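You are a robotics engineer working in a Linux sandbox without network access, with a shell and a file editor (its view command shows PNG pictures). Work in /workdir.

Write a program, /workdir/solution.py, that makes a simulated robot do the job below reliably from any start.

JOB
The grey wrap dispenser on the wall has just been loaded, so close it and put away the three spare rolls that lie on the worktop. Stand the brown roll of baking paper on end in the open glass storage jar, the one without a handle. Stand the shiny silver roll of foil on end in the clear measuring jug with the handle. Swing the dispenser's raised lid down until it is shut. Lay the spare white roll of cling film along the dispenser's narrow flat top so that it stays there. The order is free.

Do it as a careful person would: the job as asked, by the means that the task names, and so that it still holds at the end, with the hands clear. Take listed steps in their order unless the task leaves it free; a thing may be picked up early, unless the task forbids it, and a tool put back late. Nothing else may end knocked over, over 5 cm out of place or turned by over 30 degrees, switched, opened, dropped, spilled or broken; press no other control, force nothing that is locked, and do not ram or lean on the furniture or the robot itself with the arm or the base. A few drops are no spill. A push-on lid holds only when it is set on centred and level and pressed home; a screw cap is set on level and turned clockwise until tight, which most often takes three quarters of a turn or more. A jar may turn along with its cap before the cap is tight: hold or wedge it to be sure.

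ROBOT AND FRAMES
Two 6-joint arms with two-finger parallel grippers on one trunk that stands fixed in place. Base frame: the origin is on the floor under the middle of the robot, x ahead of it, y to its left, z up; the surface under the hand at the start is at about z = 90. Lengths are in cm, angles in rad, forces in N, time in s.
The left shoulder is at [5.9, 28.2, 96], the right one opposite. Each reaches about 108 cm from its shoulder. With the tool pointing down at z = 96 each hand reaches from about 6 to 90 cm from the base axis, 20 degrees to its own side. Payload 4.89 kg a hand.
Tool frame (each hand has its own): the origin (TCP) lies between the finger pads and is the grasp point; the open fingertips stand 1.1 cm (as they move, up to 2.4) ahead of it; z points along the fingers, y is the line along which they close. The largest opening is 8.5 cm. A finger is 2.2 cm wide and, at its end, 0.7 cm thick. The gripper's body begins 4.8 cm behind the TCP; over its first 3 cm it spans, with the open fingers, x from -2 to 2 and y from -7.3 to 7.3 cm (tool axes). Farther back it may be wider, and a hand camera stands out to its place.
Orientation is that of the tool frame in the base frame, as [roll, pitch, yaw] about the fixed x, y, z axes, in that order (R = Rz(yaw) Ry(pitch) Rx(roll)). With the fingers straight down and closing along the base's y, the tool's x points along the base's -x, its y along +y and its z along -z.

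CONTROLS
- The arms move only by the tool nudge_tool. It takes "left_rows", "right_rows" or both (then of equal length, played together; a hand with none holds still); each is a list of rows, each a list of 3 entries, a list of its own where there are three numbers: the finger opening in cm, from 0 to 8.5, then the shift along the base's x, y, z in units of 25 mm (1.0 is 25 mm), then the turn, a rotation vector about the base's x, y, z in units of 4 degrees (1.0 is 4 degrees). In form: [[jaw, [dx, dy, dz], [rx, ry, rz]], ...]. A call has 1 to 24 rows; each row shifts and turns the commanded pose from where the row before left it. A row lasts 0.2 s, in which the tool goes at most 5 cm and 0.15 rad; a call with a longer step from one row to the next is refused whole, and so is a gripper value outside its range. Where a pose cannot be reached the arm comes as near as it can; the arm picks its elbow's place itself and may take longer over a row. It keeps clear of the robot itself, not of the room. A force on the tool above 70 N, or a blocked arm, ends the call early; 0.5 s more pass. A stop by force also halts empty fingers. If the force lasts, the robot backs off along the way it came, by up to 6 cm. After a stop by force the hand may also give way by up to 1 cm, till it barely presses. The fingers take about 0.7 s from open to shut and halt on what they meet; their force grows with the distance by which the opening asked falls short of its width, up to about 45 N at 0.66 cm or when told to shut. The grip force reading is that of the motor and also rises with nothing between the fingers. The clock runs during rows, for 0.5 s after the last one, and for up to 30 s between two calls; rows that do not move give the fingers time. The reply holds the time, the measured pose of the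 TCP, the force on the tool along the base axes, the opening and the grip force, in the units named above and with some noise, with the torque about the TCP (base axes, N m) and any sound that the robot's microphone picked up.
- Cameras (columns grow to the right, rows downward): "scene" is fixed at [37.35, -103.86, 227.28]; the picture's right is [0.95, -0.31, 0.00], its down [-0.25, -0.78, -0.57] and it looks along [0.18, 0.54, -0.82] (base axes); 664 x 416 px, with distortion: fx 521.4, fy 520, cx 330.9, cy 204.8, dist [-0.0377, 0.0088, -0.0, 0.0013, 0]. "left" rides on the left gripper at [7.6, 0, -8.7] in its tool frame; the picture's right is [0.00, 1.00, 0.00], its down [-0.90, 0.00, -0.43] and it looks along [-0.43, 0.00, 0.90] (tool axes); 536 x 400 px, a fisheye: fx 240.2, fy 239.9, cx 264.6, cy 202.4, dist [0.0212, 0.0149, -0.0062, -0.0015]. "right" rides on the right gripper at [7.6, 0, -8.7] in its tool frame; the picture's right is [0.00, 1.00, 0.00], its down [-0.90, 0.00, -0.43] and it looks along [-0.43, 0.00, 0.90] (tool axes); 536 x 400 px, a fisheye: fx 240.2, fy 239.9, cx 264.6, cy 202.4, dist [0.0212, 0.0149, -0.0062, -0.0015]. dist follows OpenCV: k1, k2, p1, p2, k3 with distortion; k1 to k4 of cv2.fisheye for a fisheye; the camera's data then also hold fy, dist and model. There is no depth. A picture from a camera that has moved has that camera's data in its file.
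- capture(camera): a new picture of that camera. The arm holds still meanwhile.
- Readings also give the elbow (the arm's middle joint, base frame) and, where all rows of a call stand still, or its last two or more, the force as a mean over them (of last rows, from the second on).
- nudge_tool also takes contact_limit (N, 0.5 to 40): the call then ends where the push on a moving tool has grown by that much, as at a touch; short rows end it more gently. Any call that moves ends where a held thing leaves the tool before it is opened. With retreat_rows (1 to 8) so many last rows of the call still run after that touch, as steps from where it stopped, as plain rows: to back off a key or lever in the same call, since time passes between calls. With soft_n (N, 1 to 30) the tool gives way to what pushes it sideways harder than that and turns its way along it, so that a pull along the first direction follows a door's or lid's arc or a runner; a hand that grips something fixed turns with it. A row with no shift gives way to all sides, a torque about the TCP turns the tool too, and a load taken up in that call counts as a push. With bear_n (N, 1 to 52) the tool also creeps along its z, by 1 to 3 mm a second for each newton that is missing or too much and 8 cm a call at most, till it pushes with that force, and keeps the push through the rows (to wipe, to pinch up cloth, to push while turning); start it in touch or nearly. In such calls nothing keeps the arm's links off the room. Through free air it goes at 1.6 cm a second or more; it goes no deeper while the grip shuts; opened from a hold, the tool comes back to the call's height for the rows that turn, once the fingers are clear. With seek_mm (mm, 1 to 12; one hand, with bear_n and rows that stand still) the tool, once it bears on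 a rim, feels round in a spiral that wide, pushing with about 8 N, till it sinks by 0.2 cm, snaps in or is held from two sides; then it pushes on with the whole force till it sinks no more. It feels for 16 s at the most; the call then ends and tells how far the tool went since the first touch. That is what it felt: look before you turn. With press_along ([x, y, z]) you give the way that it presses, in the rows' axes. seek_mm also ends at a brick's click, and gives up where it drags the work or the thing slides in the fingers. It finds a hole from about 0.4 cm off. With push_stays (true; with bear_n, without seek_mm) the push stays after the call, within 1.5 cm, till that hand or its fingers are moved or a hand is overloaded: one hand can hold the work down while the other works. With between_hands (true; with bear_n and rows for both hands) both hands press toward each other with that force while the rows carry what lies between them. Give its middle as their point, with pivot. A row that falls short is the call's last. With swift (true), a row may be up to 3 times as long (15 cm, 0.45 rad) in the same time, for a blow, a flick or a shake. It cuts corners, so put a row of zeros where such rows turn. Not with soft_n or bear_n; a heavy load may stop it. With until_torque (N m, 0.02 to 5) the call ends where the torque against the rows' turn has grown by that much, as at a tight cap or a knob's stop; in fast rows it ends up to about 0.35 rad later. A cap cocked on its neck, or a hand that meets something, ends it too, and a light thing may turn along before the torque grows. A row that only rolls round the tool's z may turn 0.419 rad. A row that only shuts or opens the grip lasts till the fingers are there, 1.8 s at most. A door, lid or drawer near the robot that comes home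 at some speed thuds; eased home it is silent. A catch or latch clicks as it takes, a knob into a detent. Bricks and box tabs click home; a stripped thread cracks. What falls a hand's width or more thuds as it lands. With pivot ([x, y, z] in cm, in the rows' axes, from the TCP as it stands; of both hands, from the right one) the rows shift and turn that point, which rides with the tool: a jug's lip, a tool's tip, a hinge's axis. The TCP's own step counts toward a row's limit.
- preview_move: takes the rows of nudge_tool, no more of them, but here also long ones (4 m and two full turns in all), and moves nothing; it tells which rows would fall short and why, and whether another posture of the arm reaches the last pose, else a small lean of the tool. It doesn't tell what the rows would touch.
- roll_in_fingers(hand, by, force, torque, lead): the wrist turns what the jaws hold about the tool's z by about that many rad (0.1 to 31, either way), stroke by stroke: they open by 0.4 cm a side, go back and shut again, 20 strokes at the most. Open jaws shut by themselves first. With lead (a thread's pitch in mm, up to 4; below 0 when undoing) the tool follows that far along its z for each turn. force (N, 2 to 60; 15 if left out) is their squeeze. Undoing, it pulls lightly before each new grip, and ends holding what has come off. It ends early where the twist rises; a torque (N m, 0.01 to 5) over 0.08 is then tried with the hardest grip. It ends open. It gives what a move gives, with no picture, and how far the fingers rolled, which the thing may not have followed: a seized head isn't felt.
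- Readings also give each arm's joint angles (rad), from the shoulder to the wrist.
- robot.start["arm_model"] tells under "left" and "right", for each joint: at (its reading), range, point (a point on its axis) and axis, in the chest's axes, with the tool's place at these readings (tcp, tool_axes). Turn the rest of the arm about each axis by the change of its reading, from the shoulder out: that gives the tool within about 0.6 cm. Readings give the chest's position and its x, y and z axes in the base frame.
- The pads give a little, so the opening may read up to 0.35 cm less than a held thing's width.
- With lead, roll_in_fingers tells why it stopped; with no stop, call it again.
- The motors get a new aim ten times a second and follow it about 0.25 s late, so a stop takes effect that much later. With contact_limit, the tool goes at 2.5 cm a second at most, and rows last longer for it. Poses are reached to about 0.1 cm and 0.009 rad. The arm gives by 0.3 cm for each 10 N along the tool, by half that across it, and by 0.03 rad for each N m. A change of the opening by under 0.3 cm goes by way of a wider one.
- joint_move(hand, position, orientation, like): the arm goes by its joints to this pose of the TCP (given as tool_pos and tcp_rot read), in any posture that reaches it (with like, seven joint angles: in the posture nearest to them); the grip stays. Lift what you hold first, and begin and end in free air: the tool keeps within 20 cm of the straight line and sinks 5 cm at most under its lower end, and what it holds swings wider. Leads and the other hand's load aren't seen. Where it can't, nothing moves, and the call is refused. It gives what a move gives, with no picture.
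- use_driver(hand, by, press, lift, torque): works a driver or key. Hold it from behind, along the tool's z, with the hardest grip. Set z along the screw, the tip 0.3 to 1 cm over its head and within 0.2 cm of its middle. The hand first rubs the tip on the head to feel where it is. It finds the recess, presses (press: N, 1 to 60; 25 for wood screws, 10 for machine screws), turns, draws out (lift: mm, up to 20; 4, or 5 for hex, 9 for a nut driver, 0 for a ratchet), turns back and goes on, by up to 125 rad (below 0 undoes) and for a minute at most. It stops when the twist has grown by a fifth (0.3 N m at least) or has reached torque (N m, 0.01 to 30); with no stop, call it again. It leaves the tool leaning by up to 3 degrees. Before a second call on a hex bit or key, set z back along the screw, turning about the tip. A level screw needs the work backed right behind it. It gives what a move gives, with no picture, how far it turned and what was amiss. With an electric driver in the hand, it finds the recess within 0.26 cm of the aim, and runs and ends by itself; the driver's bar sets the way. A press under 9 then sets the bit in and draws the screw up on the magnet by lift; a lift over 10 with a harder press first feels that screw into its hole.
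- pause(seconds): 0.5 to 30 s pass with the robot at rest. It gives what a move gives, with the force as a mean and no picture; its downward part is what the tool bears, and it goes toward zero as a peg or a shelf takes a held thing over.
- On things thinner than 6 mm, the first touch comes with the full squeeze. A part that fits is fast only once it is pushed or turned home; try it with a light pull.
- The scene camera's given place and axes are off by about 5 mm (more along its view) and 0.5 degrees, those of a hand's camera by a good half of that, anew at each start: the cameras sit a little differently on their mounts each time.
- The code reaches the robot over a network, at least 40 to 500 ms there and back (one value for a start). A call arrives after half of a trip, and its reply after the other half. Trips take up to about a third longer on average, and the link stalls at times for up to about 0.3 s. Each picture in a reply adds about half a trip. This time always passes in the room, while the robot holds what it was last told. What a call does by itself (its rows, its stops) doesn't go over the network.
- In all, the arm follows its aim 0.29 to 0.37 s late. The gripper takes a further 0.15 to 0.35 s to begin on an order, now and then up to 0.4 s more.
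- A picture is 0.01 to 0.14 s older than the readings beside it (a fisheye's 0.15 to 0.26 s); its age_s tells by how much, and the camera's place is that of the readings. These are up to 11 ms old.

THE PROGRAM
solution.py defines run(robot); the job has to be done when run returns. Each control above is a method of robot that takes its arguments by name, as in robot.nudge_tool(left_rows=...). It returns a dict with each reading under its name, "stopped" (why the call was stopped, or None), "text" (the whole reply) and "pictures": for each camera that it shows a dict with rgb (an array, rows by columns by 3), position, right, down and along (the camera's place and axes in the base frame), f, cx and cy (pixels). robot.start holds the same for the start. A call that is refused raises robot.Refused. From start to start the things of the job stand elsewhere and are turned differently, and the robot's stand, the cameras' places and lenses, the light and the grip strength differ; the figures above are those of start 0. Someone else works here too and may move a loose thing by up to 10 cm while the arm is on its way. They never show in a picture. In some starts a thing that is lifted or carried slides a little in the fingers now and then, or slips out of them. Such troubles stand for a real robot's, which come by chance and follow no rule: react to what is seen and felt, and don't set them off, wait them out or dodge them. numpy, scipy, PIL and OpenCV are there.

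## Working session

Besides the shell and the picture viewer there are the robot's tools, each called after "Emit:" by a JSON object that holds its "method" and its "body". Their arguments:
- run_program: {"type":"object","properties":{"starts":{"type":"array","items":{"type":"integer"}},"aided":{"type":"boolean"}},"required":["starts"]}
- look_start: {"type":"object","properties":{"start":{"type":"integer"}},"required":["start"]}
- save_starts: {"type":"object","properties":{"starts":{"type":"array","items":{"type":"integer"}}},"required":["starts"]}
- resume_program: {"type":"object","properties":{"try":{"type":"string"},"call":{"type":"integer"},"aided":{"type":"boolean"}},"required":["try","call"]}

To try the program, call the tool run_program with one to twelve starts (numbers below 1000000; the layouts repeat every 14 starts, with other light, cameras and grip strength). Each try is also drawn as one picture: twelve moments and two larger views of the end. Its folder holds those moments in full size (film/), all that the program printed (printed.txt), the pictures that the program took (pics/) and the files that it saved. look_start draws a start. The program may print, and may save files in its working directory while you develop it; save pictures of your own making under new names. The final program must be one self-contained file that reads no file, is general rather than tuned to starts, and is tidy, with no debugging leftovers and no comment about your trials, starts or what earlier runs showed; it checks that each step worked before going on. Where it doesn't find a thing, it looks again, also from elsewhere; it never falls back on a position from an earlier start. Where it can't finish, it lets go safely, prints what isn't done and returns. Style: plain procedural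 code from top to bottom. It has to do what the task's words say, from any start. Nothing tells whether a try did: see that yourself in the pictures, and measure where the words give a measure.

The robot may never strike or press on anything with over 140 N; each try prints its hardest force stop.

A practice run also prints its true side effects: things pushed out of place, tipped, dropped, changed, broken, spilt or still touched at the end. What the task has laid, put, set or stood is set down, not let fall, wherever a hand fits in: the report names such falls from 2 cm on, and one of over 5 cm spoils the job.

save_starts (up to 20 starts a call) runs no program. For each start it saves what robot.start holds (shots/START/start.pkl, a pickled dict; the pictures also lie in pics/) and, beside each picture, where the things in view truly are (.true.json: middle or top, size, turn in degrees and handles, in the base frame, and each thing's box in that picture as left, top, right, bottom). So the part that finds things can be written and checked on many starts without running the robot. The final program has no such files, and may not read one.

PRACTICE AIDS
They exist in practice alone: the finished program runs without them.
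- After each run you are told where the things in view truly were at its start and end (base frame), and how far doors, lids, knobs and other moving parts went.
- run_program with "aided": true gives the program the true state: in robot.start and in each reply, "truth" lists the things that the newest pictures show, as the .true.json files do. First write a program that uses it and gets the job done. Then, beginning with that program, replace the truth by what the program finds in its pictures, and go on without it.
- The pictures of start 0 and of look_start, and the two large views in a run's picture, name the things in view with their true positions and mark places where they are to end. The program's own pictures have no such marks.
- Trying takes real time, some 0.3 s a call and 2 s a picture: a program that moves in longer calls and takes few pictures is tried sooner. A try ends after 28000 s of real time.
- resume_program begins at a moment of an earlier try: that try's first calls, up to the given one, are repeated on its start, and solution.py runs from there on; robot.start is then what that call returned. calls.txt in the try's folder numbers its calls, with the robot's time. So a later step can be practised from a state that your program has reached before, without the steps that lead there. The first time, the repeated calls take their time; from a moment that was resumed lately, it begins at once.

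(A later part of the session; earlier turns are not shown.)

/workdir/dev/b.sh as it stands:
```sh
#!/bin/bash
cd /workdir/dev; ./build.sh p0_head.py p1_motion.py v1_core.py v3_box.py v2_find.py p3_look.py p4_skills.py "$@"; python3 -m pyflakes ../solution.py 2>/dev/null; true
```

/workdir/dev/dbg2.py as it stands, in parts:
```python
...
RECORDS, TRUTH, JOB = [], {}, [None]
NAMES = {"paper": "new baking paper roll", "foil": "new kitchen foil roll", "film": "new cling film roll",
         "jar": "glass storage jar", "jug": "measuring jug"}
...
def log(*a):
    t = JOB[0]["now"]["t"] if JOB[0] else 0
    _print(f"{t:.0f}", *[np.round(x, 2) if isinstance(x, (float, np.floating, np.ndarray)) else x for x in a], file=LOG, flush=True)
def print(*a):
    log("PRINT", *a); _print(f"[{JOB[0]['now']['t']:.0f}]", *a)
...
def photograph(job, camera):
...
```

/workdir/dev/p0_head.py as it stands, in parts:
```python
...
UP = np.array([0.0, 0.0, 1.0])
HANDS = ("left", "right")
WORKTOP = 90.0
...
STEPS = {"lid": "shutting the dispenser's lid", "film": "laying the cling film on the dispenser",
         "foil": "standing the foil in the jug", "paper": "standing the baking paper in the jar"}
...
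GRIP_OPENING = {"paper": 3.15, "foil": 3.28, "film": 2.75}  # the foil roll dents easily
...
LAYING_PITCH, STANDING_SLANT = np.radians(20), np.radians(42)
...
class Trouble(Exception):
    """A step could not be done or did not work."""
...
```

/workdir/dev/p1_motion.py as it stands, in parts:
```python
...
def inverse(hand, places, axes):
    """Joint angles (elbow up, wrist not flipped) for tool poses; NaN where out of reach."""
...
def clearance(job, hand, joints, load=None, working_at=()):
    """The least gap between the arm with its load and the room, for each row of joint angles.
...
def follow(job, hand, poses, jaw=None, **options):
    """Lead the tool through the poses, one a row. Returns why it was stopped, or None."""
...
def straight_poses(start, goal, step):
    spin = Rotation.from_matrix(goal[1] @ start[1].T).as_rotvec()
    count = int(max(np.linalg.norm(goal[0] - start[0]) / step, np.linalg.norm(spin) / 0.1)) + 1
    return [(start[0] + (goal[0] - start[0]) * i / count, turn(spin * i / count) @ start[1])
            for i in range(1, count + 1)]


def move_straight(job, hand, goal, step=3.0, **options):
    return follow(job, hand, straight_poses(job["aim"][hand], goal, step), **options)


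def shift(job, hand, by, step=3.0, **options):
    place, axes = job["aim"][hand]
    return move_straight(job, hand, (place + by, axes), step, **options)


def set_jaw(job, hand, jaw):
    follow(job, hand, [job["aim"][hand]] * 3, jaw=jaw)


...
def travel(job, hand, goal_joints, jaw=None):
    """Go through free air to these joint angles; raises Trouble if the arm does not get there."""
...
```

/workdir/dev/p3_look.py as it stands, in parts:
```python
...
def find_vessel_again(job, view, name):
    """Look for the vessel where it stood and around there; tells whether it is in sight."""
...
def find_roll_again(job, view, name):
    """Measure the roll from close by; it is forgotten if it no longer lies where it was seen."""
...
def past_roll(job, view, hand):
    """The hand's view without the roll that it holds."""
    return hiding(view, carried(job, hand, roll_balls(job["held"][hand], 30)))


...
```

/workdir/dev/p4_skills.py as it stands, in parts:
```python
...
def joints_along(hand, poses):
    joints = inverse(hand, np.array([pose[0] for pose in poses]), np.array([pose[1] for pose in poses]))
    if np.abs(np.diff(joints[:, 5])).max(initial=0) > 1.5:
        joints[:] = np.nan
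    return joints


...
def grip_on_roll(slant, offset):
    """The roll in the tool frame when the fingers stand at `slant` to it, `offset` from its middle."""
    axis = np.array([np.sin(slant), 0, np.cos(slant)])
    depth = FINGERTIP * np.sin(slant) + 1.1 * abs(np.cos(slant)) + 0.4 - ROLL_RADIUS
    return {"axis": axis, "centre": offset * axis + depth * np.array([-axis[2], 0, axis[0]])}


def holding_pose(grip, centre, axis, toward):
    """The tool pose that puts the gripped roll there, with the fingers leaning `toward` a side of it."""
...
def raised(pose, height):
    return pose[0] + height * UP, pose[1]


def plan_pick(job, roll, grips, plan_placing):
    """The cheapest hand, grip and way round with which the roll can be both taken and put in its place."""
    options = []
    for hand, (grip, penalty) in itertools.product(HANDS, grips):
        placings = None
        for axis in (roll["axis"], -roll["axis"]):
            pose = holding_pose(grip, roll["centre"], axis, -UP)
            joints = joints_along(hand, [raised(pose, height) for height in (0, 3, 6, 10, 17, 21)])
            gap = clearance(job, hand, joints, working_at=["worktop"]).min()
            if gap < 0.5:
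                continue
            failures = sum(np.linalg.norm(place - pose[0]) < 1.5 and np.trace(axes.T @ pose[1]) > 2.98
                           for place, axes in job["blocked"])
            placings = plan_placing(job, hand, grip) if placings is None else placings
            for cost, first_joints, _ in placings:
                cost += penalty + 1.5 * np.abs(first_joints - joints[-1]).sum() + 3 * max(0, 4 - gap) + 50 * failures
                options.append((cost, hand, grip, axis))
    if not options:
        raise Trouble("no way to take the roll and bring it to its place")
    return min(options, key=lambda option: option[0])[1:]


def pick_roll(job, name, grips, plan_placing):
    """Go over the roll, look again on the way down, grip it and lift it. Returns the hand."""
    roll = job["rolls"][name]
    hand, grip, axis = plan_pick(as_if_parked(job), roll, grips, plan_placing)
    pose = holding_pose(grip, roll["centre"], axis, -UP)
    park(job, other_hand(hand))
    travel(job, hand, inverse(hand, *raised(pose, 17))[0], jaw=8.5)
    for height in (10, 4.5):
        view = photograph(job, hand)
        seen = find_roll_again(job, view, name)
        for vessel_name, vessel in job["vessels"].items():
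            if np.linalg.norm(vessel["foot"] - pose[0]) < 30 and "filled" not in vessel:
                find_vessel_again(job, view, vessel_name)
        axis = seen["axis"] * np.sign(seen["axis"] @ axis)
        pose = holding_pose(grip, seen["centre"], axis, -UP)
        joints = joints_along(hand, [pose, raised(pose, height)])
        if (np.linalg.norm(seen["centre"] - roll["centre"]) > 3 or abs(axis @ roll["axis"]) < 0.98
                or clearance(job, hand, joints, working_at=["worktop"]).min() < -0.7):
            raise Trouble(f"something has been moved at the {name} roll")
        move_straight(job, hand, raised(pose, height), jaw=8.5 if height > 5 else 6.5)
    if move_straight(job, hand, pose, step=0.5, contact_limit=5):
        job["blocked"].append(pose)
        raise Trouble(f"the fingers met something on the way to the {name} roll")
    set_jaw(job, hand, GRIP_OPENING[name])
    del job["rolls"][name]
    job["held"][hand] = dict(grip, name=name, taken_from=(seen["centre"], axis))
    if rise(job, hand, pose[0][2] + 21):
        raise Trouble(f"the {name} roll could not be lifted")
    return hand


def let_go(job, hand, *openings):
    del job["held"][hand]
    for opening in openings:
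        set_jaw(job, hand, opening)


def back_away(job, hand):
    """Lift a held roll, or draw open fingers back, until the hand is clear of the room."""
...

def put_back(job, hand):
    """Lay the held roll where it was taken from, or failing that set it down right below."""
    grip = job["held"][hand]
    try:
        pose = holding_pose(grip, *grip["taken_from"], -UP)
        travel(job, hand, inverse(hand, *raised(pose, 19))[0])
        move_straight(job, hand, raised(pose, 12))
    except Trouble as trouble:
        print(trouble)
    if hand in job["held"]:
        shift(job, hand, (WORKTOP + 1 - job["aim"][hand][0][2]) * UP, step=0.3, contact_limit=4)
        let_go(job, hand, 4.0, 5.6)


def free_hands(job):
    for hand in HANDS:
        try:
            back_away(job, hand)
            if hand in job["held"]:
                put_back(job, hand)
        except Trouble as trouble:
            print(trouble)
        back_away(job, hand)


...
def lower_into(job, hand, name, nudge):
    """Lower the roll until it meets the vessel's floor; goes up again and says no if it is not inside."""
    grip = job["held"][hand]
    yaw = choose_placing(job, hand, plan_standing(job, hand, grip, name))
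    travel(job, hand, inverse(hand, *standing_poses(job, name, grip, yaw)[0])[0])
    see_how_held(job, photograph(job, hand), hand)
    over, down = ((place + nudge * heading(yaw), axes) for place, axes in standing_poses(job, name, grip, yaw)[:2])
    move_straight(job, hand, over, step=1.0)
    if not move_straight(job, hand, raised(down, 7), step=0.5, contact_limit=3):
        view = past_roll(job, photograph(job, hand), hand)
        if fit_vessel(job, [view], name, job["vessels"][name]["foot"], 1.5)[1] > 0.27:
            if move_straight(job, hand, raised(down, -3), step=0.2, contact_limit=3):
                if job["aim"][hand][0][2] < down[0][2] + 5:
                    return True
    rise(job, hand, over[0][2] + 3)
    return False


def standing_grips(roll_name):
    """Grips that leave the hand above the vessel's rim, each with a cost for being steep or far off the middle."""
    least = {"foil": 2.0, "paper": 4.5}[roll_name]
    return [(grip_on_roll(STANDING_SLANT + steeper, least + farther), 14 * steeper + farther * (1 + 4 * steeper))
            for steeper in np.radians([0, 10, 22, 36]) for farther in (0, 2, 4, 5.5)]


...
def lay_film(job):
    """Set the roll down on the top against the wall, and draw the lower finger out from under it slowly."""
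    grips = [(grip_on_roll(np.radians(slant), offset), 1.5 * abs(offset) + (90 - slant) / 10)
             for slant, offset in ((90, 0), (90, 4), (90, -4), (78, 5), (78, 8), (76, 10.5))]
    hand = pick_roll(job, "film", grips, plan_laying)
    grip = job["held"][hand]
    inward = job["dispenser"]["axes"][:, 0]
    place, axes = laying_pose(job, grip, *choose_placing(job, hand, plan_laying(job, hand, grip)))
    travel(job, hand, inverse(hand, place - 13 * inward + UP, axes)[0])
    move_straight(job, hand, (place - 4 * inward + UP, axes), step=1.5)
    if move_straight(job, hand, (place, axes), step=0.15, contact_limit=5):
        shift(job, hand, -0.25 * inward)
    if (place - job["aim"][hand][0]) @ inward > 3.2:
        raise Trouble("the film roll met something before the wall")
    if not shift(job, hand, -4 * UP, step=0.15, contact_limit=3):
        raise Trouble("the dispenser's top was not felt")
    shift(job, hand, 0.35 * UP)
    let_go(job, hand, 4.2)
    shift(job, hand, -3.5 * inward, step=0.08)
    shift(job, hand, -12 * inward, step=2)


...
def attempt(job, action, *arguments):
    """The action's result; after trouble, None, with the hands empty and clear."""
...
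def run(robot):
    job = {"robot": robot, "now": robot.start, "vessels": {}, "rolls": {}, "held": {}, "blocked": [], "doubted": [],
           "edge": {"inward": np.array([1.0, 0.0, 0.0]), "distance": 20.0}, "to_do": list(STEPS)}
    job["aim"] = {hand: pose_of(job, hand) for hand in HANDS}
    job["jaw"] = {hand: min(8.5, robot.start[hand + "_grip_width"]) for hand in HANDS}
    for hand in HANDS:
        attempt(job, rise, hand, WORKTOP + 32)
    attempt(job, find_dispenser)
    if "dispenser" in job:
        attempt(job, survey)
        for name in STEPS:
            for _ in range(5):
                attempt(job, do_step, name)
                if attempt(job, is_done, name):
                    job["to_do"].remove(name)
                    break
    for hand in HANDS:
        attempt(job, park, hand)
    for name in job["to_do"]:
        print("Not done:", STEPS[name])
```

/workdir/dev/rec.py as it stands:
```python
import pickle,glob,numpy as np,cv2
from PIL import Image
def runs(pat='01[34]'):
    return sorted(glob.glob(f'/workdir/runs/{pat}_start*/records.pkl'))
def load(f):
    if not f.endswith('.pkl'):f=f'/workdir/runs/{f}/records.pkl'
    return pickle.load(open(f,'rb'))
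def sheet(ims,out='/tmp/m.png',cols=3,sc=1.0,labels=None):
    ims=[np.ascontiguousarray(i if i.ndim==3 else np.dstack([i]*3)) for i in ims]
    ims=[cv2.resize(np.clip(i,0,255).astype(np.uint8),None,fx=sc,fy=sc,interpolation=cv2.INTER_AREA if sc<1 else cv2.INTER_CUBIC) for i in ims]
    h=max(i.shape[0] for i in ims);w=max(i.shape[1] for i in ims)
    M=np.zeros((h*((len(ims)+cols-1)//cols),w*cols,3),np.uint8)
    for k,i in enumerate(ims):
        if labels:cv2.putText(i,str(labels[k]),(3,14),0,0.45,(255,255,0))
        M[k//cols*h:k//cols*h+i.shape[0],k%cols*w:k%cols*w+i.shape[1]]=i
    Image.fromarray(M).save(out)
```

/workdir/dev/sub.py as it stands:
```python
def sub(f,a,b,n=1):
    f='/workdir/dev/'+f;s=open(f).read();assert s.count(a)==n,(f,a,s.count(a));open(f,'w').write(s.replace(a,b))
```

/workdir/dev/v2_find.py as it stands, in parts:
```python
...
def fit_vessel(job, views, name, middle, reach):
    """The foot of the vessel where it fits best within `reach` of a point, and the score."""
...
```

```bash
cd /workdir/dev; python3 - <<'E'
from sub import sub
sub('p4_skills.py','''            if gap < 0.5:
                continue
''','''            if gap < -0.5:
                continue
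''')
sub('p4_skills.py','''                cost += penalty + 1.5 * np.abs(first_joints - joints[-1]).sum() + 3 * max(0, 4 - gap) + 50 * failures
''','''                cost += penalty + 1.5 * np.abs(first_joints - joints[-1]).sum() + max(0, 4 - gap) ** 2 + 50 * failures
''')
s=open('p4_skills.py').read()
a=s.index('    for height in (10, 4.5):');b=s.index('    set_jaw(job, hand, GRIP_OPENING[name])')
s=s[:a]+'''    for height in (10, 0):
        view = photograph(job, hand)
        seen = find_roll_again(job, view, name)
        for vessel_name, vessel in job["vessels"].items():
            if np.linalg.norm(vessel["foot"] - pose[0]) < 30 and "filled" not in vessel:
                find_vessel_again(job, view, vessel_name)
        axis = seen["axis"] * np.sign(seen["axis"] @ axis)
        pose = holding_pose(grip, seen["centre"], axis, -UP)
        joints = joints_along(hand, [raised(pose, height) for height in (0, 3, 6, 10)])
        if clearance(job, hand, joints, working_at=["worktop"]).min() < -1:
            raise Trouble(f"no room for the hand at the {name} roll")
        way = straight_poses(job["aim"][hand], raised(pose, height + 6), 0.5)
        way += straight_poses(way[-1], raised(pose, height), 0.5)
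        if follow(job, hand, way, jaw=8.5 if height else 6.2, contact_limit=5):
            job["blocked"].append(pose)
            raise Trouble(f"the hand met something on the way to the {name} roll")
'''+s[b:]
open('p4_skills.py','w').write(s)
sub('p4_skills.py','''    return [(grip_on_roll(STANDING_SLANT + steeper, least + farther), 14 * steeper + farther * (1 + 4 * steeper))
''','''    return [(grip_on_roll(STANDING_SLANT + steeper, least + farther), 14 * steeper + farther * (1.5 + 4 * steeper))
''')
sub('p4_skills.py','''        view = past_roll(job, photograph(job, hand), hand)
        if fit_vessel(job, [view], name, job["vessels"][name]["foot"], 1.5)[1] > 0.27:
            if move_straight(job, hand, raised(down, -3), step=0.2, contact_limit=3):
                if job["aim"][hand][0][2] < down[0][2] + 5:
                    return True
''','''        foot = job["vessels"][name]["foot"]
        in_sight = find_vessel_again(job, past_roll(job, photograph(job, hand), hand), name)
        if in_sight and np.linalg.norm(job["vessels"][name]["foot"] - foot) < 3:
            if move_straight(job, hand, raised(down, -3), step=0.2, contact_limit=3):
                if job["aim"][hand][0][2] < down[0][2] + 5:
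                    return True
''')
sub('p4_skills.py','''def free_hands(job):
    for hand in HANDS:
        try:
            back_away(job, hand)
            if hand in job["held"]:
                put_back(job, hand)
        except Trouble as trouble:
            print(trouble)
        back_away(job, hand)
''','''def free_hands(job):
    for hand, action in itertools.product(HANDS, (back_away, carry_back, set_down, back_away)):
        try:
            action(job, hand)
        except Trouble as trouble:
            print(trouble)
''')
s=open('p4_skills.py').read()
a=s.index('def put_back(job, hand)');b=s.index('def free_hands(job)')
s=s[:a]+'''def carry_back(job, hand):
    """Bring a held roll to over the place that it was taken from."""
    if hand in job["held"]:
        grip = job["held"][hand]
        travel(job, hand, inverse(hand, *raised(holding_pose(grip, *grip["taken_from"], -UP), 19))[0])


def set_down(job, hand):
    """Lower a held roll until it meets what is below, and let go."""
    if hand in job["held"]:
        shift(job, hand, (WORKTOP + 1 - job["aim"][hand][0][2]) * UP, step=0.4, contact_limit=4)
        let_go(job, hand, 4.0, 5.6)


'''+s[b:]
open('p4_skills.py','w').write(s)
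sub('p4_skills.py','''    """Set the roll down on the top against the wall, and draw the lower finger out from under it slowly."""
''','''    """Set the roll down on the top against the wall, and draw the lower finger out from under it slowly."""
    if job["dispenser"]["lid"]:
        raise Trouble("the raised lid is in the film roll's way")
''')
sub('p4_skills.py','''        for name in STEPS:
            for _ in range(5):
                attempt(job, do_step, name)
                if attempt(job, is_done, name):
                    job["to_do"].remove(name)
                    break
''','''        for _, name, _ in itertools.product(range(2), STEPS, range(3)):
            if name in job["to_do"]:
                attempt(job, do_step, name)
                if attempt(job, is_done, name):
                    job["to_do"].remove(name)
''')
E
cat > dbg3.py <<'E'


# ======== fault injection
LAYOUT = {34: 0, 36: 1, 40: 2, 31: 4, 42: 6, 37: 7, 44: 8, 50: 9, 18: 10, 17: 10, 52: 13}
FAULT = []
def layout_of():
    c = TRUTH[NAMES["jar"]]["centre"]
    return 12 if c[1] > 72 and c[0] > 40 else LAYOUT.get(int(round(c[0])))
def take(kind, name=None):
    for f in FAULT:
        if f[0] == kind and (name is None or f[1] == name):
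            FAULT.remove(f); log("FAULT", *f); return f
_survey = survey
def survey(job):
    _survey(job)
    if "armed" not in job:
        job["armed"] = True; FAULT.extend(FAULTS.get(layout_of(), []))
_pick = pick_roll
def pick_roll(job, name, grips, plan):
    f = take("shift", name)
    if f: job["rolls"][name]["centre"] = job["rolls"][name]["centre"] + job["dispenser"]["axes"] @ [*f[2], 0]
    f = take("grip", name)
    if f: grips = [(grip_on_roll(np.radians(f[2]), f[3]), 0)]
    return _pick(job, name, grips, plan)
def _vshift(job, kind, name):
    f = take(kind, name)
    if f: job["vessels"][name]["foot"] = job["vessels"][name]["foot"] + job["dispenser"]["axes"] @ [*f[2], 0]
_look_into, _lower_into = look_into, lower_into
def look_into(job, hand, name):
    _vshift(job, "shift", name); return _look_into(job, hand, name)
def lower_into(job, hand, name, nudge):
    _vshift(job, "late", name); return _lower_into(job, hand, name, nudge)
_play = play_rows
def play_rows(job, hand, poses, options):
    if hand in job["held"]:
        name = job["held"][hand]["name"]
        for f in FAULT:
            if f[0] == "drop" and f[1] == name and f[2] in [fr.function for fr in __import__("inspect").stack()]:
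                take("drop", name); k = max(1, int(len(poses) * f[3])); jaw = job["jaw"][hand]
                _play(job, hand, poses[:k], options)
                job["jaw"][hand] = 4.6; _play(job, hand, [job["aim"][hand]] * 5, {})
                job["jaw"][hand] = jaw
                return _play(job, hand, [job["aim"][hand]] * 3, {})
    return _play(job, hand, poses, options)
E
cat > f1.py <<'E'
FAULTS = {0: [("shift", "film", (3, -5)), ("shift", "foil", (7, 0)), ("shift", "jar", (-2, 9)), ("late", "jug", (7, 7))],
          1: [("drop", "film", "rise", 0.45), ("drop", "paper", "rise", 0.45), ("late", "jug", (0, 5.5))],
          2: [("drop", "foil", "look_into", 0.3), ("late", "jar", (4, 0))],
          4: [("drop", "film", "travel", 0.4), ("grip", "foil", 42, 7.5), ("grip", "paper", 42, 10)],
          9: [("shift", "foil", (-8, 0)), ("shift", "paper", (4, 8)), ("shift", "film", (0, 9.5)), ("shift", "jug", (8, -5))],
          6: [], 7: []}
E
./b.sh dbg2.py dbg3.py f1.py
```

```text
1488 ../solution.py
```

Emit:
{"method": "run_program", "body": {"starts": [118,119,140,141,142,144,149], "aided": true}}

```text
start 118: the program ran to its end; ended at 292 s after 120 calls; force stops 0; side effects: none; picture: runs/019_start118/film.png
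truly, at the start (base frame, cm): new baking paper roll middle [41.0, 28.0, 91.7], turned -176.0 degrees; glass storage jar middle [42.1, 46.5, 98.2], turned -154.0 degrees; new kitchen foil roll middle [45.0, 7.0, 91.7], turned -178.0 degrees; measuring jug middle [42.6, -2.4, 97.2], turned 1.0 degrees; dispenser lid middle [83.2, 20.8, 130.3], turned to 101.7 degrees (shut 0.0, open 102.0); new cling film roll middle [61.0, 18.0, 91.7], turned 0.0 degrees; dispenser top top [91.9, 20.8, 132.0], turned -90.0 degrees; tomato middle [63.0, -31.0, 93.1], turned -90.0 degrees; side plate middle [62.0, -32.0, 91.0], turned -70.0 degrees; cherry tomato middle [61.0, -11.8, 92.2], turned -90.0 degrees; cereal bowl middle [61.0, -10.0, 93.4], turned -90.0 degrees; cherry tomato middle [59.4, -9.1, 92.2], turned -10.0 degrees; cherry tomato middle [62.6, -9.1, 92.2], turned -50.0 degrees; mug middle [68.5, -47.0, 94.7], turned 10.0 degrees; apple middle [77.5, -20.0, 93.3], turned -90.0 degrees
truly, at the end (base frame, cm): new baking paper roll middle [42.7, 46.2, 105.3], turned 150.0 degrees; glass storage jar middle [42.1, 46.5, 98.2], turned -154.0 degrees; new kitchen foil roll middle [40.1, -2.8, 105.2], turned -149.0 degrees; measuring jug middle [42.6, -2.4, 97.2], turned 1.0 degrees; dispenser lid middle [89.1, 20.8, 122.2], turned to -0.0 degrees (shut 0.0, open 102.0); new cling film roll middle [92.9, 19.9, 133.7], turned -170.0 degrees; dispenser top top [91.9, 20.8, 132.0], turned -90.0 degrees
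truly, parts that move: dispenser lid turns from 0 (shut) to 102 (open) degrees: 101.7 at the start, 0 to 101.7 on the way, -0 at the end; foil flap turns from 0 (shut) to 60 (open) degrees: -0 at the start, -0 to -0 on the way, -0 at the end; film clip's sprung half turns from -6 (shut) to 28 (open) degrees: -2.4 at the start, -2.4 to -2.4 on the way, -2.4 at the end; film clip's sprung half turns from -6 (shut) to 28 (open) degrees: -2.4 at the start, -2.4 to -2.4 on the way, -2.4 at the end; film clip's sprung half turns from -6 (shut) to 28 (open) degrees: -2.4 at the start, -2.4 to -2.4 on the way, -2.4 at the end; top right kitchen unit drawer slides from 0 (shut) to 575 (open) mm: 0 at the start, 0 to 0 on the way, 0 at the end; second right kitchen unit drawer slides from 0 (shut) to 575 (open) mm: 0 at the start, 0 to 0 on the way, 0 at the end; lunch box catch turns from 0 (shut) to 90 (open) degrees: 0 at the start, 0 to 0 on the way, 0 at the end
finished 291.9 cpu 35

start 119: the program ran to its end; ended at 494 s after 198 calls; force stops 0; side effects: none; picture: runs/019_start119/film.png
truly, at the start (base frame, cm): new baking paper roll middle [51.0, 3.0, 91.7], turned -176.0 degrees; glass storage jar middle [37.4, 14.8, 98.2], turned -22.0 degrees; new kitchen foil roll middle [55.0, -18.0, 91.7], turned -178.0 degrees; measuring jug middle [45.7, -40.4, 97.2], turned -151.0 degrees; dispenser lid middle [93.2, -4.3, 130.3], turned to 101.7 degrees (shut 0.0, open 102.0); new cling film roll middle [71.0, -7.0, 91.7], turned 0.0 degrees; dispenser top top [101.9, -4.3, 132.0], turned -90.0 degrees; bread roll middle [69.0, 27.0, 92.3]; lid middle [69.0, 45.0, 95.9], turned -84.0 degrees; food box middle [69.0, 45.0, 93.0], turned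 -84.0 degrees
truly, at the end (base frame, cm): new baking paper roll middle [37.5, 14.3, 105.3], turned 104.0 degrees; glass storage jar middle [37.4, 14.8, 98.2], turned -22.0 degrees; new kitchen foil roll middle [47.7, -38.9, 105.2], turned -150.0 degrees; measuring jug middle [46.1, -39.9, 97.2], turned -147.0 degrees; dispenser lid middle [99.1, -4.3, 122.2], turned to -0.0 degrees (shut 0.0, open 102.0); new cling film roll middle [103.3, -7.4, 133.8], turned 0.0 degrees; dispenser top top [101.9, -4.3, 132.0], turned -90.0 degrees
truly, parts that move: dispenser lid turns from 0 (shut) to 102 (open) degrees: 101.7 at the start, 0 to 101.7 on the way, -0 at the end; foil flap turns from 0 (shut) to 60 (open) degrees: -0 at the start, -0 to -0 on the way, -0 at the end; film clip's sprung half turns from -6 (shut) to 28 (open) degrees: -2.4 at the start, -2.4 to -2.4 on the way, -2.4 at the end; top right kitchen unit drawer slides from 0 (shut) to 575 (open) mm: 0 at the start, 0 to 0 on the way, 0 at the end; film clip's sprung half turns from -6 (shut) to 28 (open) degrees: -2.4 at the start, -2.4 to -2.4 on the way, -2.4 at the end; film clip's sprung half turns from -6 (shut) to 28 (open) degrees: -2.4 at the start, -2.4 to -2.4 on the way, -2.4 at the end; kitchen scale tare button slides from 0 (shut) to 2 (open) mm: -0 at the start, -0 to -0 on the way, -0 at the end
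[260] no way to bring the roll to its place
finished 494.0 cpu 56

start 140: the program ran to its end; ended at 459 s after 178 calls; force stops 0; side effects: none; picture: runs/019_start140/film.png
truly, at the start (base frame, cm): new baking paper roll middle [41.0, -27.0, 91.7], turned -176.0 degrees; glass storage jar middle [34.4, -8.7, 98.2], turned -93.0 degrees; new kitchen foil roll middle [45.0, -48.0, 91.7], turned -178.0 degrees; measuring jug middle [38.4, -58.7, 97.2], turned 7.0 degrees; dispenser lid middle [83.2, -34.3, 130.3], turned to 101.7 degrees (shut 0.0, open 102.0); new cling film roll middle [61.0, -37.0, 91.7], turned 0.0 degrees; dispenser top top [91.9, -34.3, 132.0], turned -90.0 degrees; lid middle [59.0, 15.0, 95.9], turned -84.0 degrees; food box middle [59.0, 15.0, 93.0], turned -84.0 degrees; sponge middle [62.0, 41.0, 91.6]; lunch box catch middle [70.3, 18.3, 94.4], turned to 0.0 degrees (shut 0.0, open 90.0); lunch box lid middle [77.7, 18.0, 96.7], turned to -0.0 degrees (shut 0.0, open 105.0); lunch box middle [78.0, 18.0, 92.1], turned -92.0 degrees; washing-up liquid middle [85.0, 43.0, 101.2], turned -85.0 degrees; bread roll middle [59.0, -3.0, 92.3]
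truly, at the end (base frame, cm): new baking paper roll middle [34.7, -8.7, 105.3], turned 60.0 degrees; glass storage jar middle [34.4, -8.7, 98.2], turned -93.0 degrees; new kitchen foil roll middle [29.5, -62.7, 105.2], turned -165.0 degrees; measuring jug middle [31.2, -62.3, 97.2], turned 7.0 degrees; dispenser lid middle [89.1, -34.3, 122.2], turned to -0.0 degrees (shut 0.0, open 102.0); new cling film roll middle [93.3, -34.1, 133.8], turned 0.0 degrees; dispenser top top [91.9, -34.3, 132.0], turned -90.0 degrees
truly, parts that move: dispenser lid turns from 0 (shut) to 102 (open) degrees: 101.7 at the start, 0 to 101.7 on the way, -0 at the end; lunch box catch turns from 0 (shut) to 90 (open) degrees: 0 at the start, 0 to 0 on the way, 0 at the end; lunch box lid turns from 0 (shut) to 105 (open) degrees: -0 at the start, -0 to -0 on the way, -0 at the end; foil flap turns from 0 (shut) to 60 (open) degrees: -0 at the start, -0 to -0 on the way, -0 at the end; film clip's sprung half turns from -6 (shut) to 28 (open) degrees: -2.4 at the start, -2.4 to -2.4 on the way, -2.4 at the end; film clip's sprung half turns from -6 (shut) to 28 (open) degrees: -2.4 at the start, -2.4 to -2.4 on the way, -2.4 at the end; film clip's sprung half turns from -6 (shut) to 28 (open) degrees: -2.4 at the start, -2.4 to -2.4 on the way, -2.4 at the end; top right kitchen unit drawer slides from 0 (shut) to 575 (open) mm: 0 at the start, 0 to 0 on the way, 0 at the end
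[104] the film roll is not where it was seen
[225] the foil roll is not where it was seen
finished 458.4 cpu 70

start 141: the program ran to its end; ended at 457 s after 204 calls; force stops 0; side effects: none; picture: runs/019_start141/film.png
truly, at the start (base frame, cm): new baking paper roll middle [46.0, -22.0, 91.7], turned -176.0 degrees; glass storage jar middle [36.1, -6.2, 98.2], turned 148.0 degrees; new kitchen foil roll middle [50.0, -43.0, 91.7], turned -178.0 degrees; measuring jug middle [36.2, -72.6, 97.2], turned 95.0 degrees; dispenser lid middle [88.2, -29.2, 130.3], turned to 101.7 degrees (shut 0.0, open 102.0); new cling film roll middle [66.0, -32.0, 91.7], turned 0.0 degrees; dispenser top top [96.9, -29.2, 132.0], turned -90.0 degrees; lid middle [64.0, 20.0, 95.9], turned -84.0 degrees; food box middle [64.0, 20.0, 93.0], turned -84.0 degrees; lunch box catch middle [75.3, 23.3, 94.4], turned to 0.0 degrees (shut 0.0, open 90.0); sponge middle [67.0, 46.0, 91.6]; lunch box lid middle [82.7, 23.0, 96.7], turned to -0.0 degrees (shut 0.0, open 105.0); bread roll middle [64.0, 2.0, 92.3]
truly, at the end (base frame, cm): new baking paper roll middle [36.6, -5.9, 105.3], turned 150.0 degrees; glass storage jar middle [36.1, -6.2, 98.2], turned 148.0 degrees; new kitchen foil roll middle [37.2, -73.6, 105.2], turned -172.0 degrees; measuring jug middle [36.2, -72.6, 97.2], turned 96.0 degrees; dispenser lid middle [94.1, -29.2, 122.2], turned to -0.0 degrees (shut 0.0, open 102.0); new cling film roll middle [98.3, -29.0, 133.8], turned 0.0 degrees; dispenser top top [96.9, -29.2, 132.0], turned -90.0 degrees
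truly, parts that move: dispenser lid turns from 0 (shut) to 102 (open) degrees: 101.7 at the start, 0 to 101.7 on the way, -0 at the end; lunch box catch turns from 0 (shut) to 90 (open) degrees: 0 at the start, 0 to 0 on the way, 0 at the end; lunch box lid turns from 0 (shut) to 105 (open) degrees: -0 at the start, -0 to -0 on the way, -0 at the end; foil flap turns from 0 (shut) to 60 (open) degrees: -0 at the start, -0 to -0 on the way, -0 at the end; film clip's sprung half turns from -6 (shut) to 28 (open) degrees: -2.4 at the start, -2.4 to -2.4 on the way, -2.4 at the end; film clip's sprung half turns from -6 (shut) to 28 (open) degrees: -2.4 at the start, -2.4 to -2.4 on the way, -2.4 at the end; film clip's sprung half turns from -6 (shut) to 28 (open) degrees: -2.4 at the start, -2.4 to -2.4 on the way, -2.4 at the end; top right kitchen unit drawer slides from 0 (shut) to 575 (open) mm: 0 at the start, 0 to 0 on the way, 0 at the end
[117] the film roll slipped out of the fingers
[342] the paper roll slipped out of the fingers
finished 456.9 cpu 61

start 142: the program ran to its end; ended at 380 s after 167 calls; force stops 0; side effects: none; picture: runs/019_start142/film.png
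truly, at the start (base frame, cm): new baking paper roll middle [41.0, 23.0, 91.7], turned -176.0 degrees; glass storage jar middle [40.0, 50.1, 98.2], turned -74.0 degrees; new kitchen foil roll middle [45.0, 2.0, 91.7], turned -178.0 degrees; measuring jug middle [29.5, -14.4, 97.2], turned 64.0 degrees; dispenser lid middle [83.2, 15.8, 130.3], turned to 101.7 degrees (shut 0.0, open 102.0); new cling film roll middle [61.0, 13.0, 91.7], turned 0.0 degrees; dispenser top top [91.9, 15.8, 132.0], turned -90.0 degrees; tomato middle [63.0, -36.0, 93.1], turned -90.0 degrees; cereal bowl middle [61.0, -15.0, 93.4], turned -90.0 degrees; cherry tomato middle [61.0, -16.8, 92.2], turned -90.0 degrees; cherry tomato middle [59.4, -14.1, 92.2], turned -10.0 degrees; side plate middle [62.0, -37.0, 91.0], turned -70.0 degrees; cherry tomato middle [62.6, -14.1, 92.2], turned -50.0 degrees; apple middle [77.5, -25.0, 93.3], turned -90.0 degrees; mug middle [68.5, -52.0, 94.7], turned 10.0 degrees; lemon middle [78.0, -12.0, 92.8], turned -65.0 degrees
truly, at the end (base frame, cm): new baking paper roll middle [40.1, 50.2, 105.3], turned 159.0 degrees; glass storage jar middle [40.0, 50.1, 98.2], turned -74.0 degrees; new kitchen foil roll middle [28.9, -15.4, 105.2], turned -127.0 degrees; measuring jug middle [29.5, -14.4, 97.2], turned 64.0 degrees; dispenser lid middle [89.1, 15.8, 122.2], turned to -0.0 degrees (shut 0.0, open 102.0); new cling film roll middle [93.3, 15.5, 133.8], turned 0.0 degrees; dispenser top top [91.9, 15.8, 132.0], turned -90.0 degrees
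truly, parts that move: dispenser lid turns from 0 (shut) to 102 (open) degrees: 101.7 at the start, 0 to 101.7 on the way, -0 at the end; foil flap turns from 0 (shut) to 60 (open) degrees: -0 at the start, -0 to -0 on the way, -0 at the end; film clip's sprung half turns from -6 (shut) to 28 (open) degrees: -2.4 at the start, -2.4 to -2.4 on the way, -2.4 at the end; film clip's sprung half turns from -6 (shut) to 28 (open) degrees: -2.4 at the start, -2.4 to -2.4 on the way, -2.4 at the end; film clip's sprung half turns from -6 (shut) to 28 (open) degrees: -2.4 at the start, -2.4 to -2.4 on the way, -2.4 at the end; top right kitchen unit drawer slides from 0 (shut) to 575 (open) mm: 0 at the start, 0 to 0 on the way, 0 at the end; second right kitchen unit drawer slides from 0 (shut) to 575 (open) mm: 0 at the start, 0 to 0 on the way, 0 at the end; lunch box catch turns from 0 (shut) to 90 (open) degrees: 0 at the start, 0 to 0 on the way, 0 at the end
[176] the foil roll slipped out of the fingers
finished 379.9 cpu 55

start 144: the program ran to its end; ended at 348 s after 154 calls; force stops 0; side effects: none; picture: runs/019_start144/film.png
truly, at the start (base frame, cm): new baking paper roll middle [41.0, 43.0, 91.7], turned -176.0 degrees; glass storage jar middle [30.6, 55.4, 98.2], turned -52.0 degrees; new kitchen foil roll middle [45.0, 22.0, 91.7], turned -178.0 degrees; measuring jug middle [37.1, -10.0, 97.2], turned -161.0 degrees; dispenser lid middle [83.2, 35.8, 130.3], turned to 101.7 degrees (shut 0.0, open 102.0); new cling film roll middle [61.0, 33.0, 91.7], turned 0.0 degrees; dispenser top top [91.9, 35.8, 132.0], turned -90.0 degrees; mug middle [68.5, -32.0, 94.7], turned 10.0 degrees; tomato middle [63.0, -16.0, 93.1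], turned -90.0 degrees; side plate middle [62.0, -17.0, 91.0], turned -70.0 degrees; kitchen scale middle [61.0, -48.0, 90.9], turned -93.0 degrees; kitchen scale tare button middle [52.1, -53.0, 91.9], slid to -0.0 (shut 0.0, open 0.2)
truly, at the end (base frame, cm): new baking paper roll middle [30.7, 55.5, 105.3], turned -180.0 degrees; glass storage jar middle [30.6, 55.4, 98.2], turned -52.0 degrees; new kitchen foil roll middle [37.4, -10.1, 105.2], turned -151.0 degrees; measuring jug middle [37.1, -10.0, 97.2], turned -161.0 degrees; dispenser lid middle [89.1, 35.8, 122.2], turned to -0.0 degrees (shut 0.0, open 102.0); new cling film roll middle [93.3, 35.2, 133.8], turned 180.0 degrees; dispenser top top [91.9, 35.8, 132.0], turned -90.0 degrees
truly, parts that move: dispenser lid turns from 0 (shut) to 102 (open) degrees: 101.7 at the start, 0 to 101.7 on the way, -0 at the end; kitchen scale tare button slides from 0 (shut) to 2 (open) mm: -0 at the start, -0 to -0 on the way, -0 at the end; foil flap turns from 0 (shut) to 60 (open) degrees: -0 at the start, -0 to -0 on the way, -0 at the end; film clip's sprung half turns from -6 (shut) to 28 (open) degrees: -2.4 at the start, -2.4 to -2.4 on the way, -2.4 at the end; film clip's sprung half turns from -6 (shut) to 28 (open) degrees: -2.4 at the start, -2.4 to -2.4 on the way, -2.4 at the end; film clip's sprung half turns from -6 (shut) to 28 (open) degrees: -2.4 at the start, -2.4 to -2.2 on the way, -2.2 at the end; film clip's sprung half turns from -6 (shut) to 28 (open) degrees: -2.2 at the start, -2.2 to -2.2 on the way, -2.2 at the end; film clip's sprung half turns from -6 (shut) to 28 (open) degrees: -2.3 at the start, -2.3 to -2.2 on the way, -2.2 at the end
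[115] the film roll slipped out of the fingers
finished 348.4 cpu 46

start 149: the program ran to its end; ended at 451 s after 208 calls; force stops 0; side effects: none; picture: runs/019_start149/film.png
truly, at the start (base frame, cm): new baking paper roll middle [46.0, 48.0, 91.7], turned -176.0 degrees; glass storage jar middle [49.7, 69.7, 98.2], turned -45.0 degrees; new kitchen foil roll middle [50.0, 27.0, 91.7], turned -178.0 degrees; measuring jug middle [40.6, 12.2, 97.2], turned -108.0 degrees; dispenser lid middle [88.2, 40.8, 130.3], turned to 101.7 degrees (shut 0.0, open 102.0); new cling film roll middle [66.0, 38.0, 91.7], turned 0.0 degrees; dispenser top top [96.9, 40.8, 132.0], turned -90.0 degrees; mug middle [73.5, -27.0, 94.7], turned 10.0 degrees; kitchen scale tare button middle [57.1, -48.0, 91.9], slid to -0.0 (shut 0.0, open 0.2); kitchen scale middle [66.0, -43.0, 90.9], turned -93.0 degrees; tomato middle [68.0, -11.0, 93.1], turned -90.0 degrees; side plate middle [67.0, -12.0, 91.0], turned -70.0 degrees
truly, at the end (base frame, cm): new baking paper roll middle [49.2, 69.7, 105.3], turned 151.0 degrees; glass storage jar middle [49.7, 69.7, 98.2], turned -46.0 degrees; new kitchen foil roll middle [40.4, 13.2, 105.2], turned 63.0 degrees; measuring jug middle [40.3, 12.0, 97.2], turned -113.0 degrees; dispenser lid middle [94.1, 40.8, 122.2], turned to -0.0 degrees (shut 0.0, open 102.0); new cling film roll middle [97.7, 40.6, 133.7], turned 0.0 degrees; dispenser top top [96.9, 40.8, 132.0], turned -90.0 degrees
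truly, parts that move: dispenser lid turns from 0 (shut) to 102 (open) degrees: 101.7 at the start, 0 to 101.7 on the way, -0 at the end; kitchen scale tare button slides from 0 (shut) to 2 (open) mm: -0 at the start, -0 to -0 on the way, -0 at the end; foil flap turns from 0 (shut) to 60 (open) degrees: -0 at the start, -0 to -0 on the way, -0 at the end; film clip's sprung half turns from -6 (shut) to 28 (open) degrees: -2.4 at the start, -2.4 to -2.4 on the way, -2.4 at the end; film clip's sprung half turns from -6 (shut) to 28 (open) degrees: -2.4 at the start, -2.4 to -2.4 on the way, -2.4 at the end; film clip's sprung half turns from -6 (shut) to 28 (open) degrees: -2.4 at the start, -2.4 to -2.4 on the way, -2.4 at the end; top right kitchen unit drawer slides from 0 (shut) to 575 (open) mm: 0 at the start, 0 to 0 on the way, 0 at the end; second right kitchen unit drawer slides from 0 (shut) to 575 (open) mm: 0 at the start, 0 to 0 on the way, 0 at the end
[89] the film roll is not where it was seen
[223] the foil roll slipped out of the fingers
[344] the paper roll is not where it was seen
finished 450.8 cpu 83
```

```bash
cd /workdir/runs; f(){ awk -v a=$2 -v b=$3 '$1>=a && $1<=b' 019_start$1/log.txt | sed 's/  */ /g; s/stopped in row/stop/; s/the force on the tool changed.*/force/' | cut -c1-130 | grep -v "vessel ju. 13\|handle"; echo; }; f 119 205 300 | head -50; f 140 255 345
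```

```text
211 PIC 17 right lower_into/lower_into
211 vessel jug 1.5 [-0.22 -0.32] 0.26
215 right [ 47.9 -39.4 127.8] w 3.5 F 5.7 [0.0, -1.3, -2.2] 
215 placing 3.93
217 right [ 47. -21.7 124.9] w 3.5 F 6.1 [-0.3, 0.0, -0.6] 
218 PIC 18 right look_into/look_into
218 slant 42.0
218 vessel jug 1.5 [ 0.05 -0.03] 0.55
218 placing 3.67
222 right [ 48. -39.2 124.8] w 3.5 F 6.2 [0.0, 0.6, -1.9] 
223 PIC 19 right lower_into/lower_into
223 slant 42.0
225 right [ 48. -39.2 124.8] w 3.5 F 5.9 [-1.2, -0.8, -1.4] 
232 PIC 20 right lower_into/lower_into
232 vessel jug 1.5 [-0.29 -0.24] 0.22
235 right [ 47.9 -39.2 127.7] w 3.5 F 5.7 [0.6, 0.3, -0.5] 
235 placing 3.67
238 right [ 51.8 -22. 124.7] w 3.5 F 6.0 [0.7, -0.9, -1.4] 
239 PIC 21 right look_into/look_into
239 slant 60.33
239 vessel jug 1.5 [-0.04 -0.22] 0.6
239 placing 4.19
243 right [ 47.4 -38.9 124.9] w 3.5 F 6.0 [0.9, 0.1, -1.2] 
244 PIC 22 right lower_into/lower_into
244 slant 60.33
246 right [ 46.4 -40.7 124.8] w 3.5 F 5.6 [0.0, 0.9, -1.7] 
253 PIC 23 right lower_into/lower_into
253 vessel jug 1.5 [-0.48 -1.16] 0.2
257 right [ 46.6 -40.8 127.7] w 3.5 F 5.7 [-0.6, -0.8, -1.0] 
257 placing 4.45
259 right [ 56.8 -25.9 124.8] w 3.5 F 6.1 [-0.4, -0.2, -0.7] 
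260 PIC 24 right look_into/look_into
260 slant 67.21
260 vessel jug 1.5 [-6.3 5.33] 0.06
260 PRINT no way to bring the roll to its place
266 right [ 55.4 -17.8 111.6] w 3.5 F 5.5 [0.3, 0.6, -0.6] 
277 right [ 55.4 -17.9 93.8] w 3.45 F 4.2 [0.8, -0.8, -1.2] stop 23 (right hand): force
290 PIC 25 right look_at/roll_stands_in
290 best roll_sketch [-2.8 2.8 0.8 4. ] 0.19
294 PIC 26 right look_at/roll_stands_in
294 best roll_sketch [-2.8 -0.93 1.6 4. ] 0.17

257 PIC 25 right look_at/survey
262 PIC 26 right look_at/survey
266 PIC 27 right look_at/survey
266 vessel jug 85 [-0.09 -0.01] 0.59
266 vessel jar 85 [-0. -0.02] 0.54
266 rolls | paper 0.2 q0.71 s-1.14 | paper 0.2 q0.71 s-1.14 | paper 0.1 q0.71 s-1.14
266 rolls | foil 0.2 q0.57 s0.26 | foil 0.3 q0.57 s0.26 | [25.1 -1.1] q0.33 s0.24
266 pick right 42.0 2.0
288 PIC 28 right pick_roll/pick_roll
288 rolls | foil 0.1 q0.62 s0.51 | foil 0.1 q0.62 s0.52 | foil 0.1 q0.62 s0.51
288 vessel jug 1.5 [6.88 2.98] 0.15
296 PIC 29 right pick_roll/pick_roll
296 rolls | foil 0.1 q0.60 s0.58 | foil 0.1 q0.60 s0.58 | foil 0.0 q0.60 s0.58
296 vessel jug 1.5 [-0.05 0.15] 0.55
309 right [ 47. -47.9 113.8] w 3.5 F 9.5 [0.2, 0.4, -2.1] 
309 placing 3.4
315 right [ 45.7 -71.5 125. ] w 3.5 F 9.7 [0.1, -0.3, -1.3] 
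317 PIC 30 right look_into/look_into
317 slant 40.85
317 vessel jug 1.5 [-0.57 -0.13] 0.57
317 FAULT late jug (7, 7)
317 placing 3.4
320 right [ 37.2 -55.5 124.8] w 3.5 F 9.9 [0.2, 0.2, -1.4] 
322 PIC 31 right lower_into/lower_into
322 slant 40.28
324 right [ 37.2 -55.5 124.9] w 3.5 F 9.3 [0.2, -0.1, -1.2] 
331 PIC 32 right lower_into/lower_into
331 vessel jug 1.5 [7.83 7.44] 0.12
335 right [ 37.3 -55.5 127.9] w 3.5 F 9.6 [-0.1, 0.4, -1.1] 
335 placing 3.4
337 right [ 45.4 -71.6 124.9] w 3.5 F 9.8 [0.0, -0.2, -0.3] 
339 PIC 33 right look_into/look_into
339 slant 40.85
339 vessel jug 1.5 [-0.46 -0.13] 0.55
339 placing 3.4
342 right [ 30.4 -62.3 124.8] w 3.5 F 9.2 [-1.0, 0.3, -1.9] 
344 PIC 34 right lower_into/lower_into
344 slant 40.85
```

```bash
cd /workdir/dev; cat > /tmp/a.py <<'E'
exec(open('/workdir/dev/vt.py').read())
A=load('019_start119');B=load('019_start140')
sheet([A[i]['pic']['rgb'] for i in (17,18,20,21,24)]+[B[28]['pic']['rgb']],cols=3)
for i in(27,28):print(B[i]['now']['right_joint angles'],B[i]['now']['right_tool_pos'],[t['centre'] for t in B[i]['seen'] if t['name']=='measuring jug'])
E
python3 /tmp/a.py; awk '$0 ~ /2[678][0-9]\.[0-9]/' ../runs/019_start140/calls.txt | cut -c1-160 | head; ls ../runs/019_start140/film
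```

```text
[-0.735, 0.059, 0.0, 1.096, 1.157, 1.862, -0.749] [46.27, -69.69, 131.12] [[38.4, -58.7, 97.2]]
[-0.337, 0.274, 0.0, 1.388, 0.859, 1.812, -0.23] [46.79, -48.18, 109.85] [[31.2, -62.3, 97.2]]
104 260.3 s nudge_tool
105 261.8 s pause
106 262.3 s capture
107 265.0 s nudge_tool
108 266.5 s pause
109 267.0 s capture
110 286.8 s nudge_tool
111 288.3 s pause
112 288.8 s capture
00_0s.png
01_17s.png
02_42s.png
03_77s.png
04_103s.png
05_130s.png
06_167s.png
07_216s.png
08_258s.png
09_320s.png
10_402s.png
11_459s.png
```

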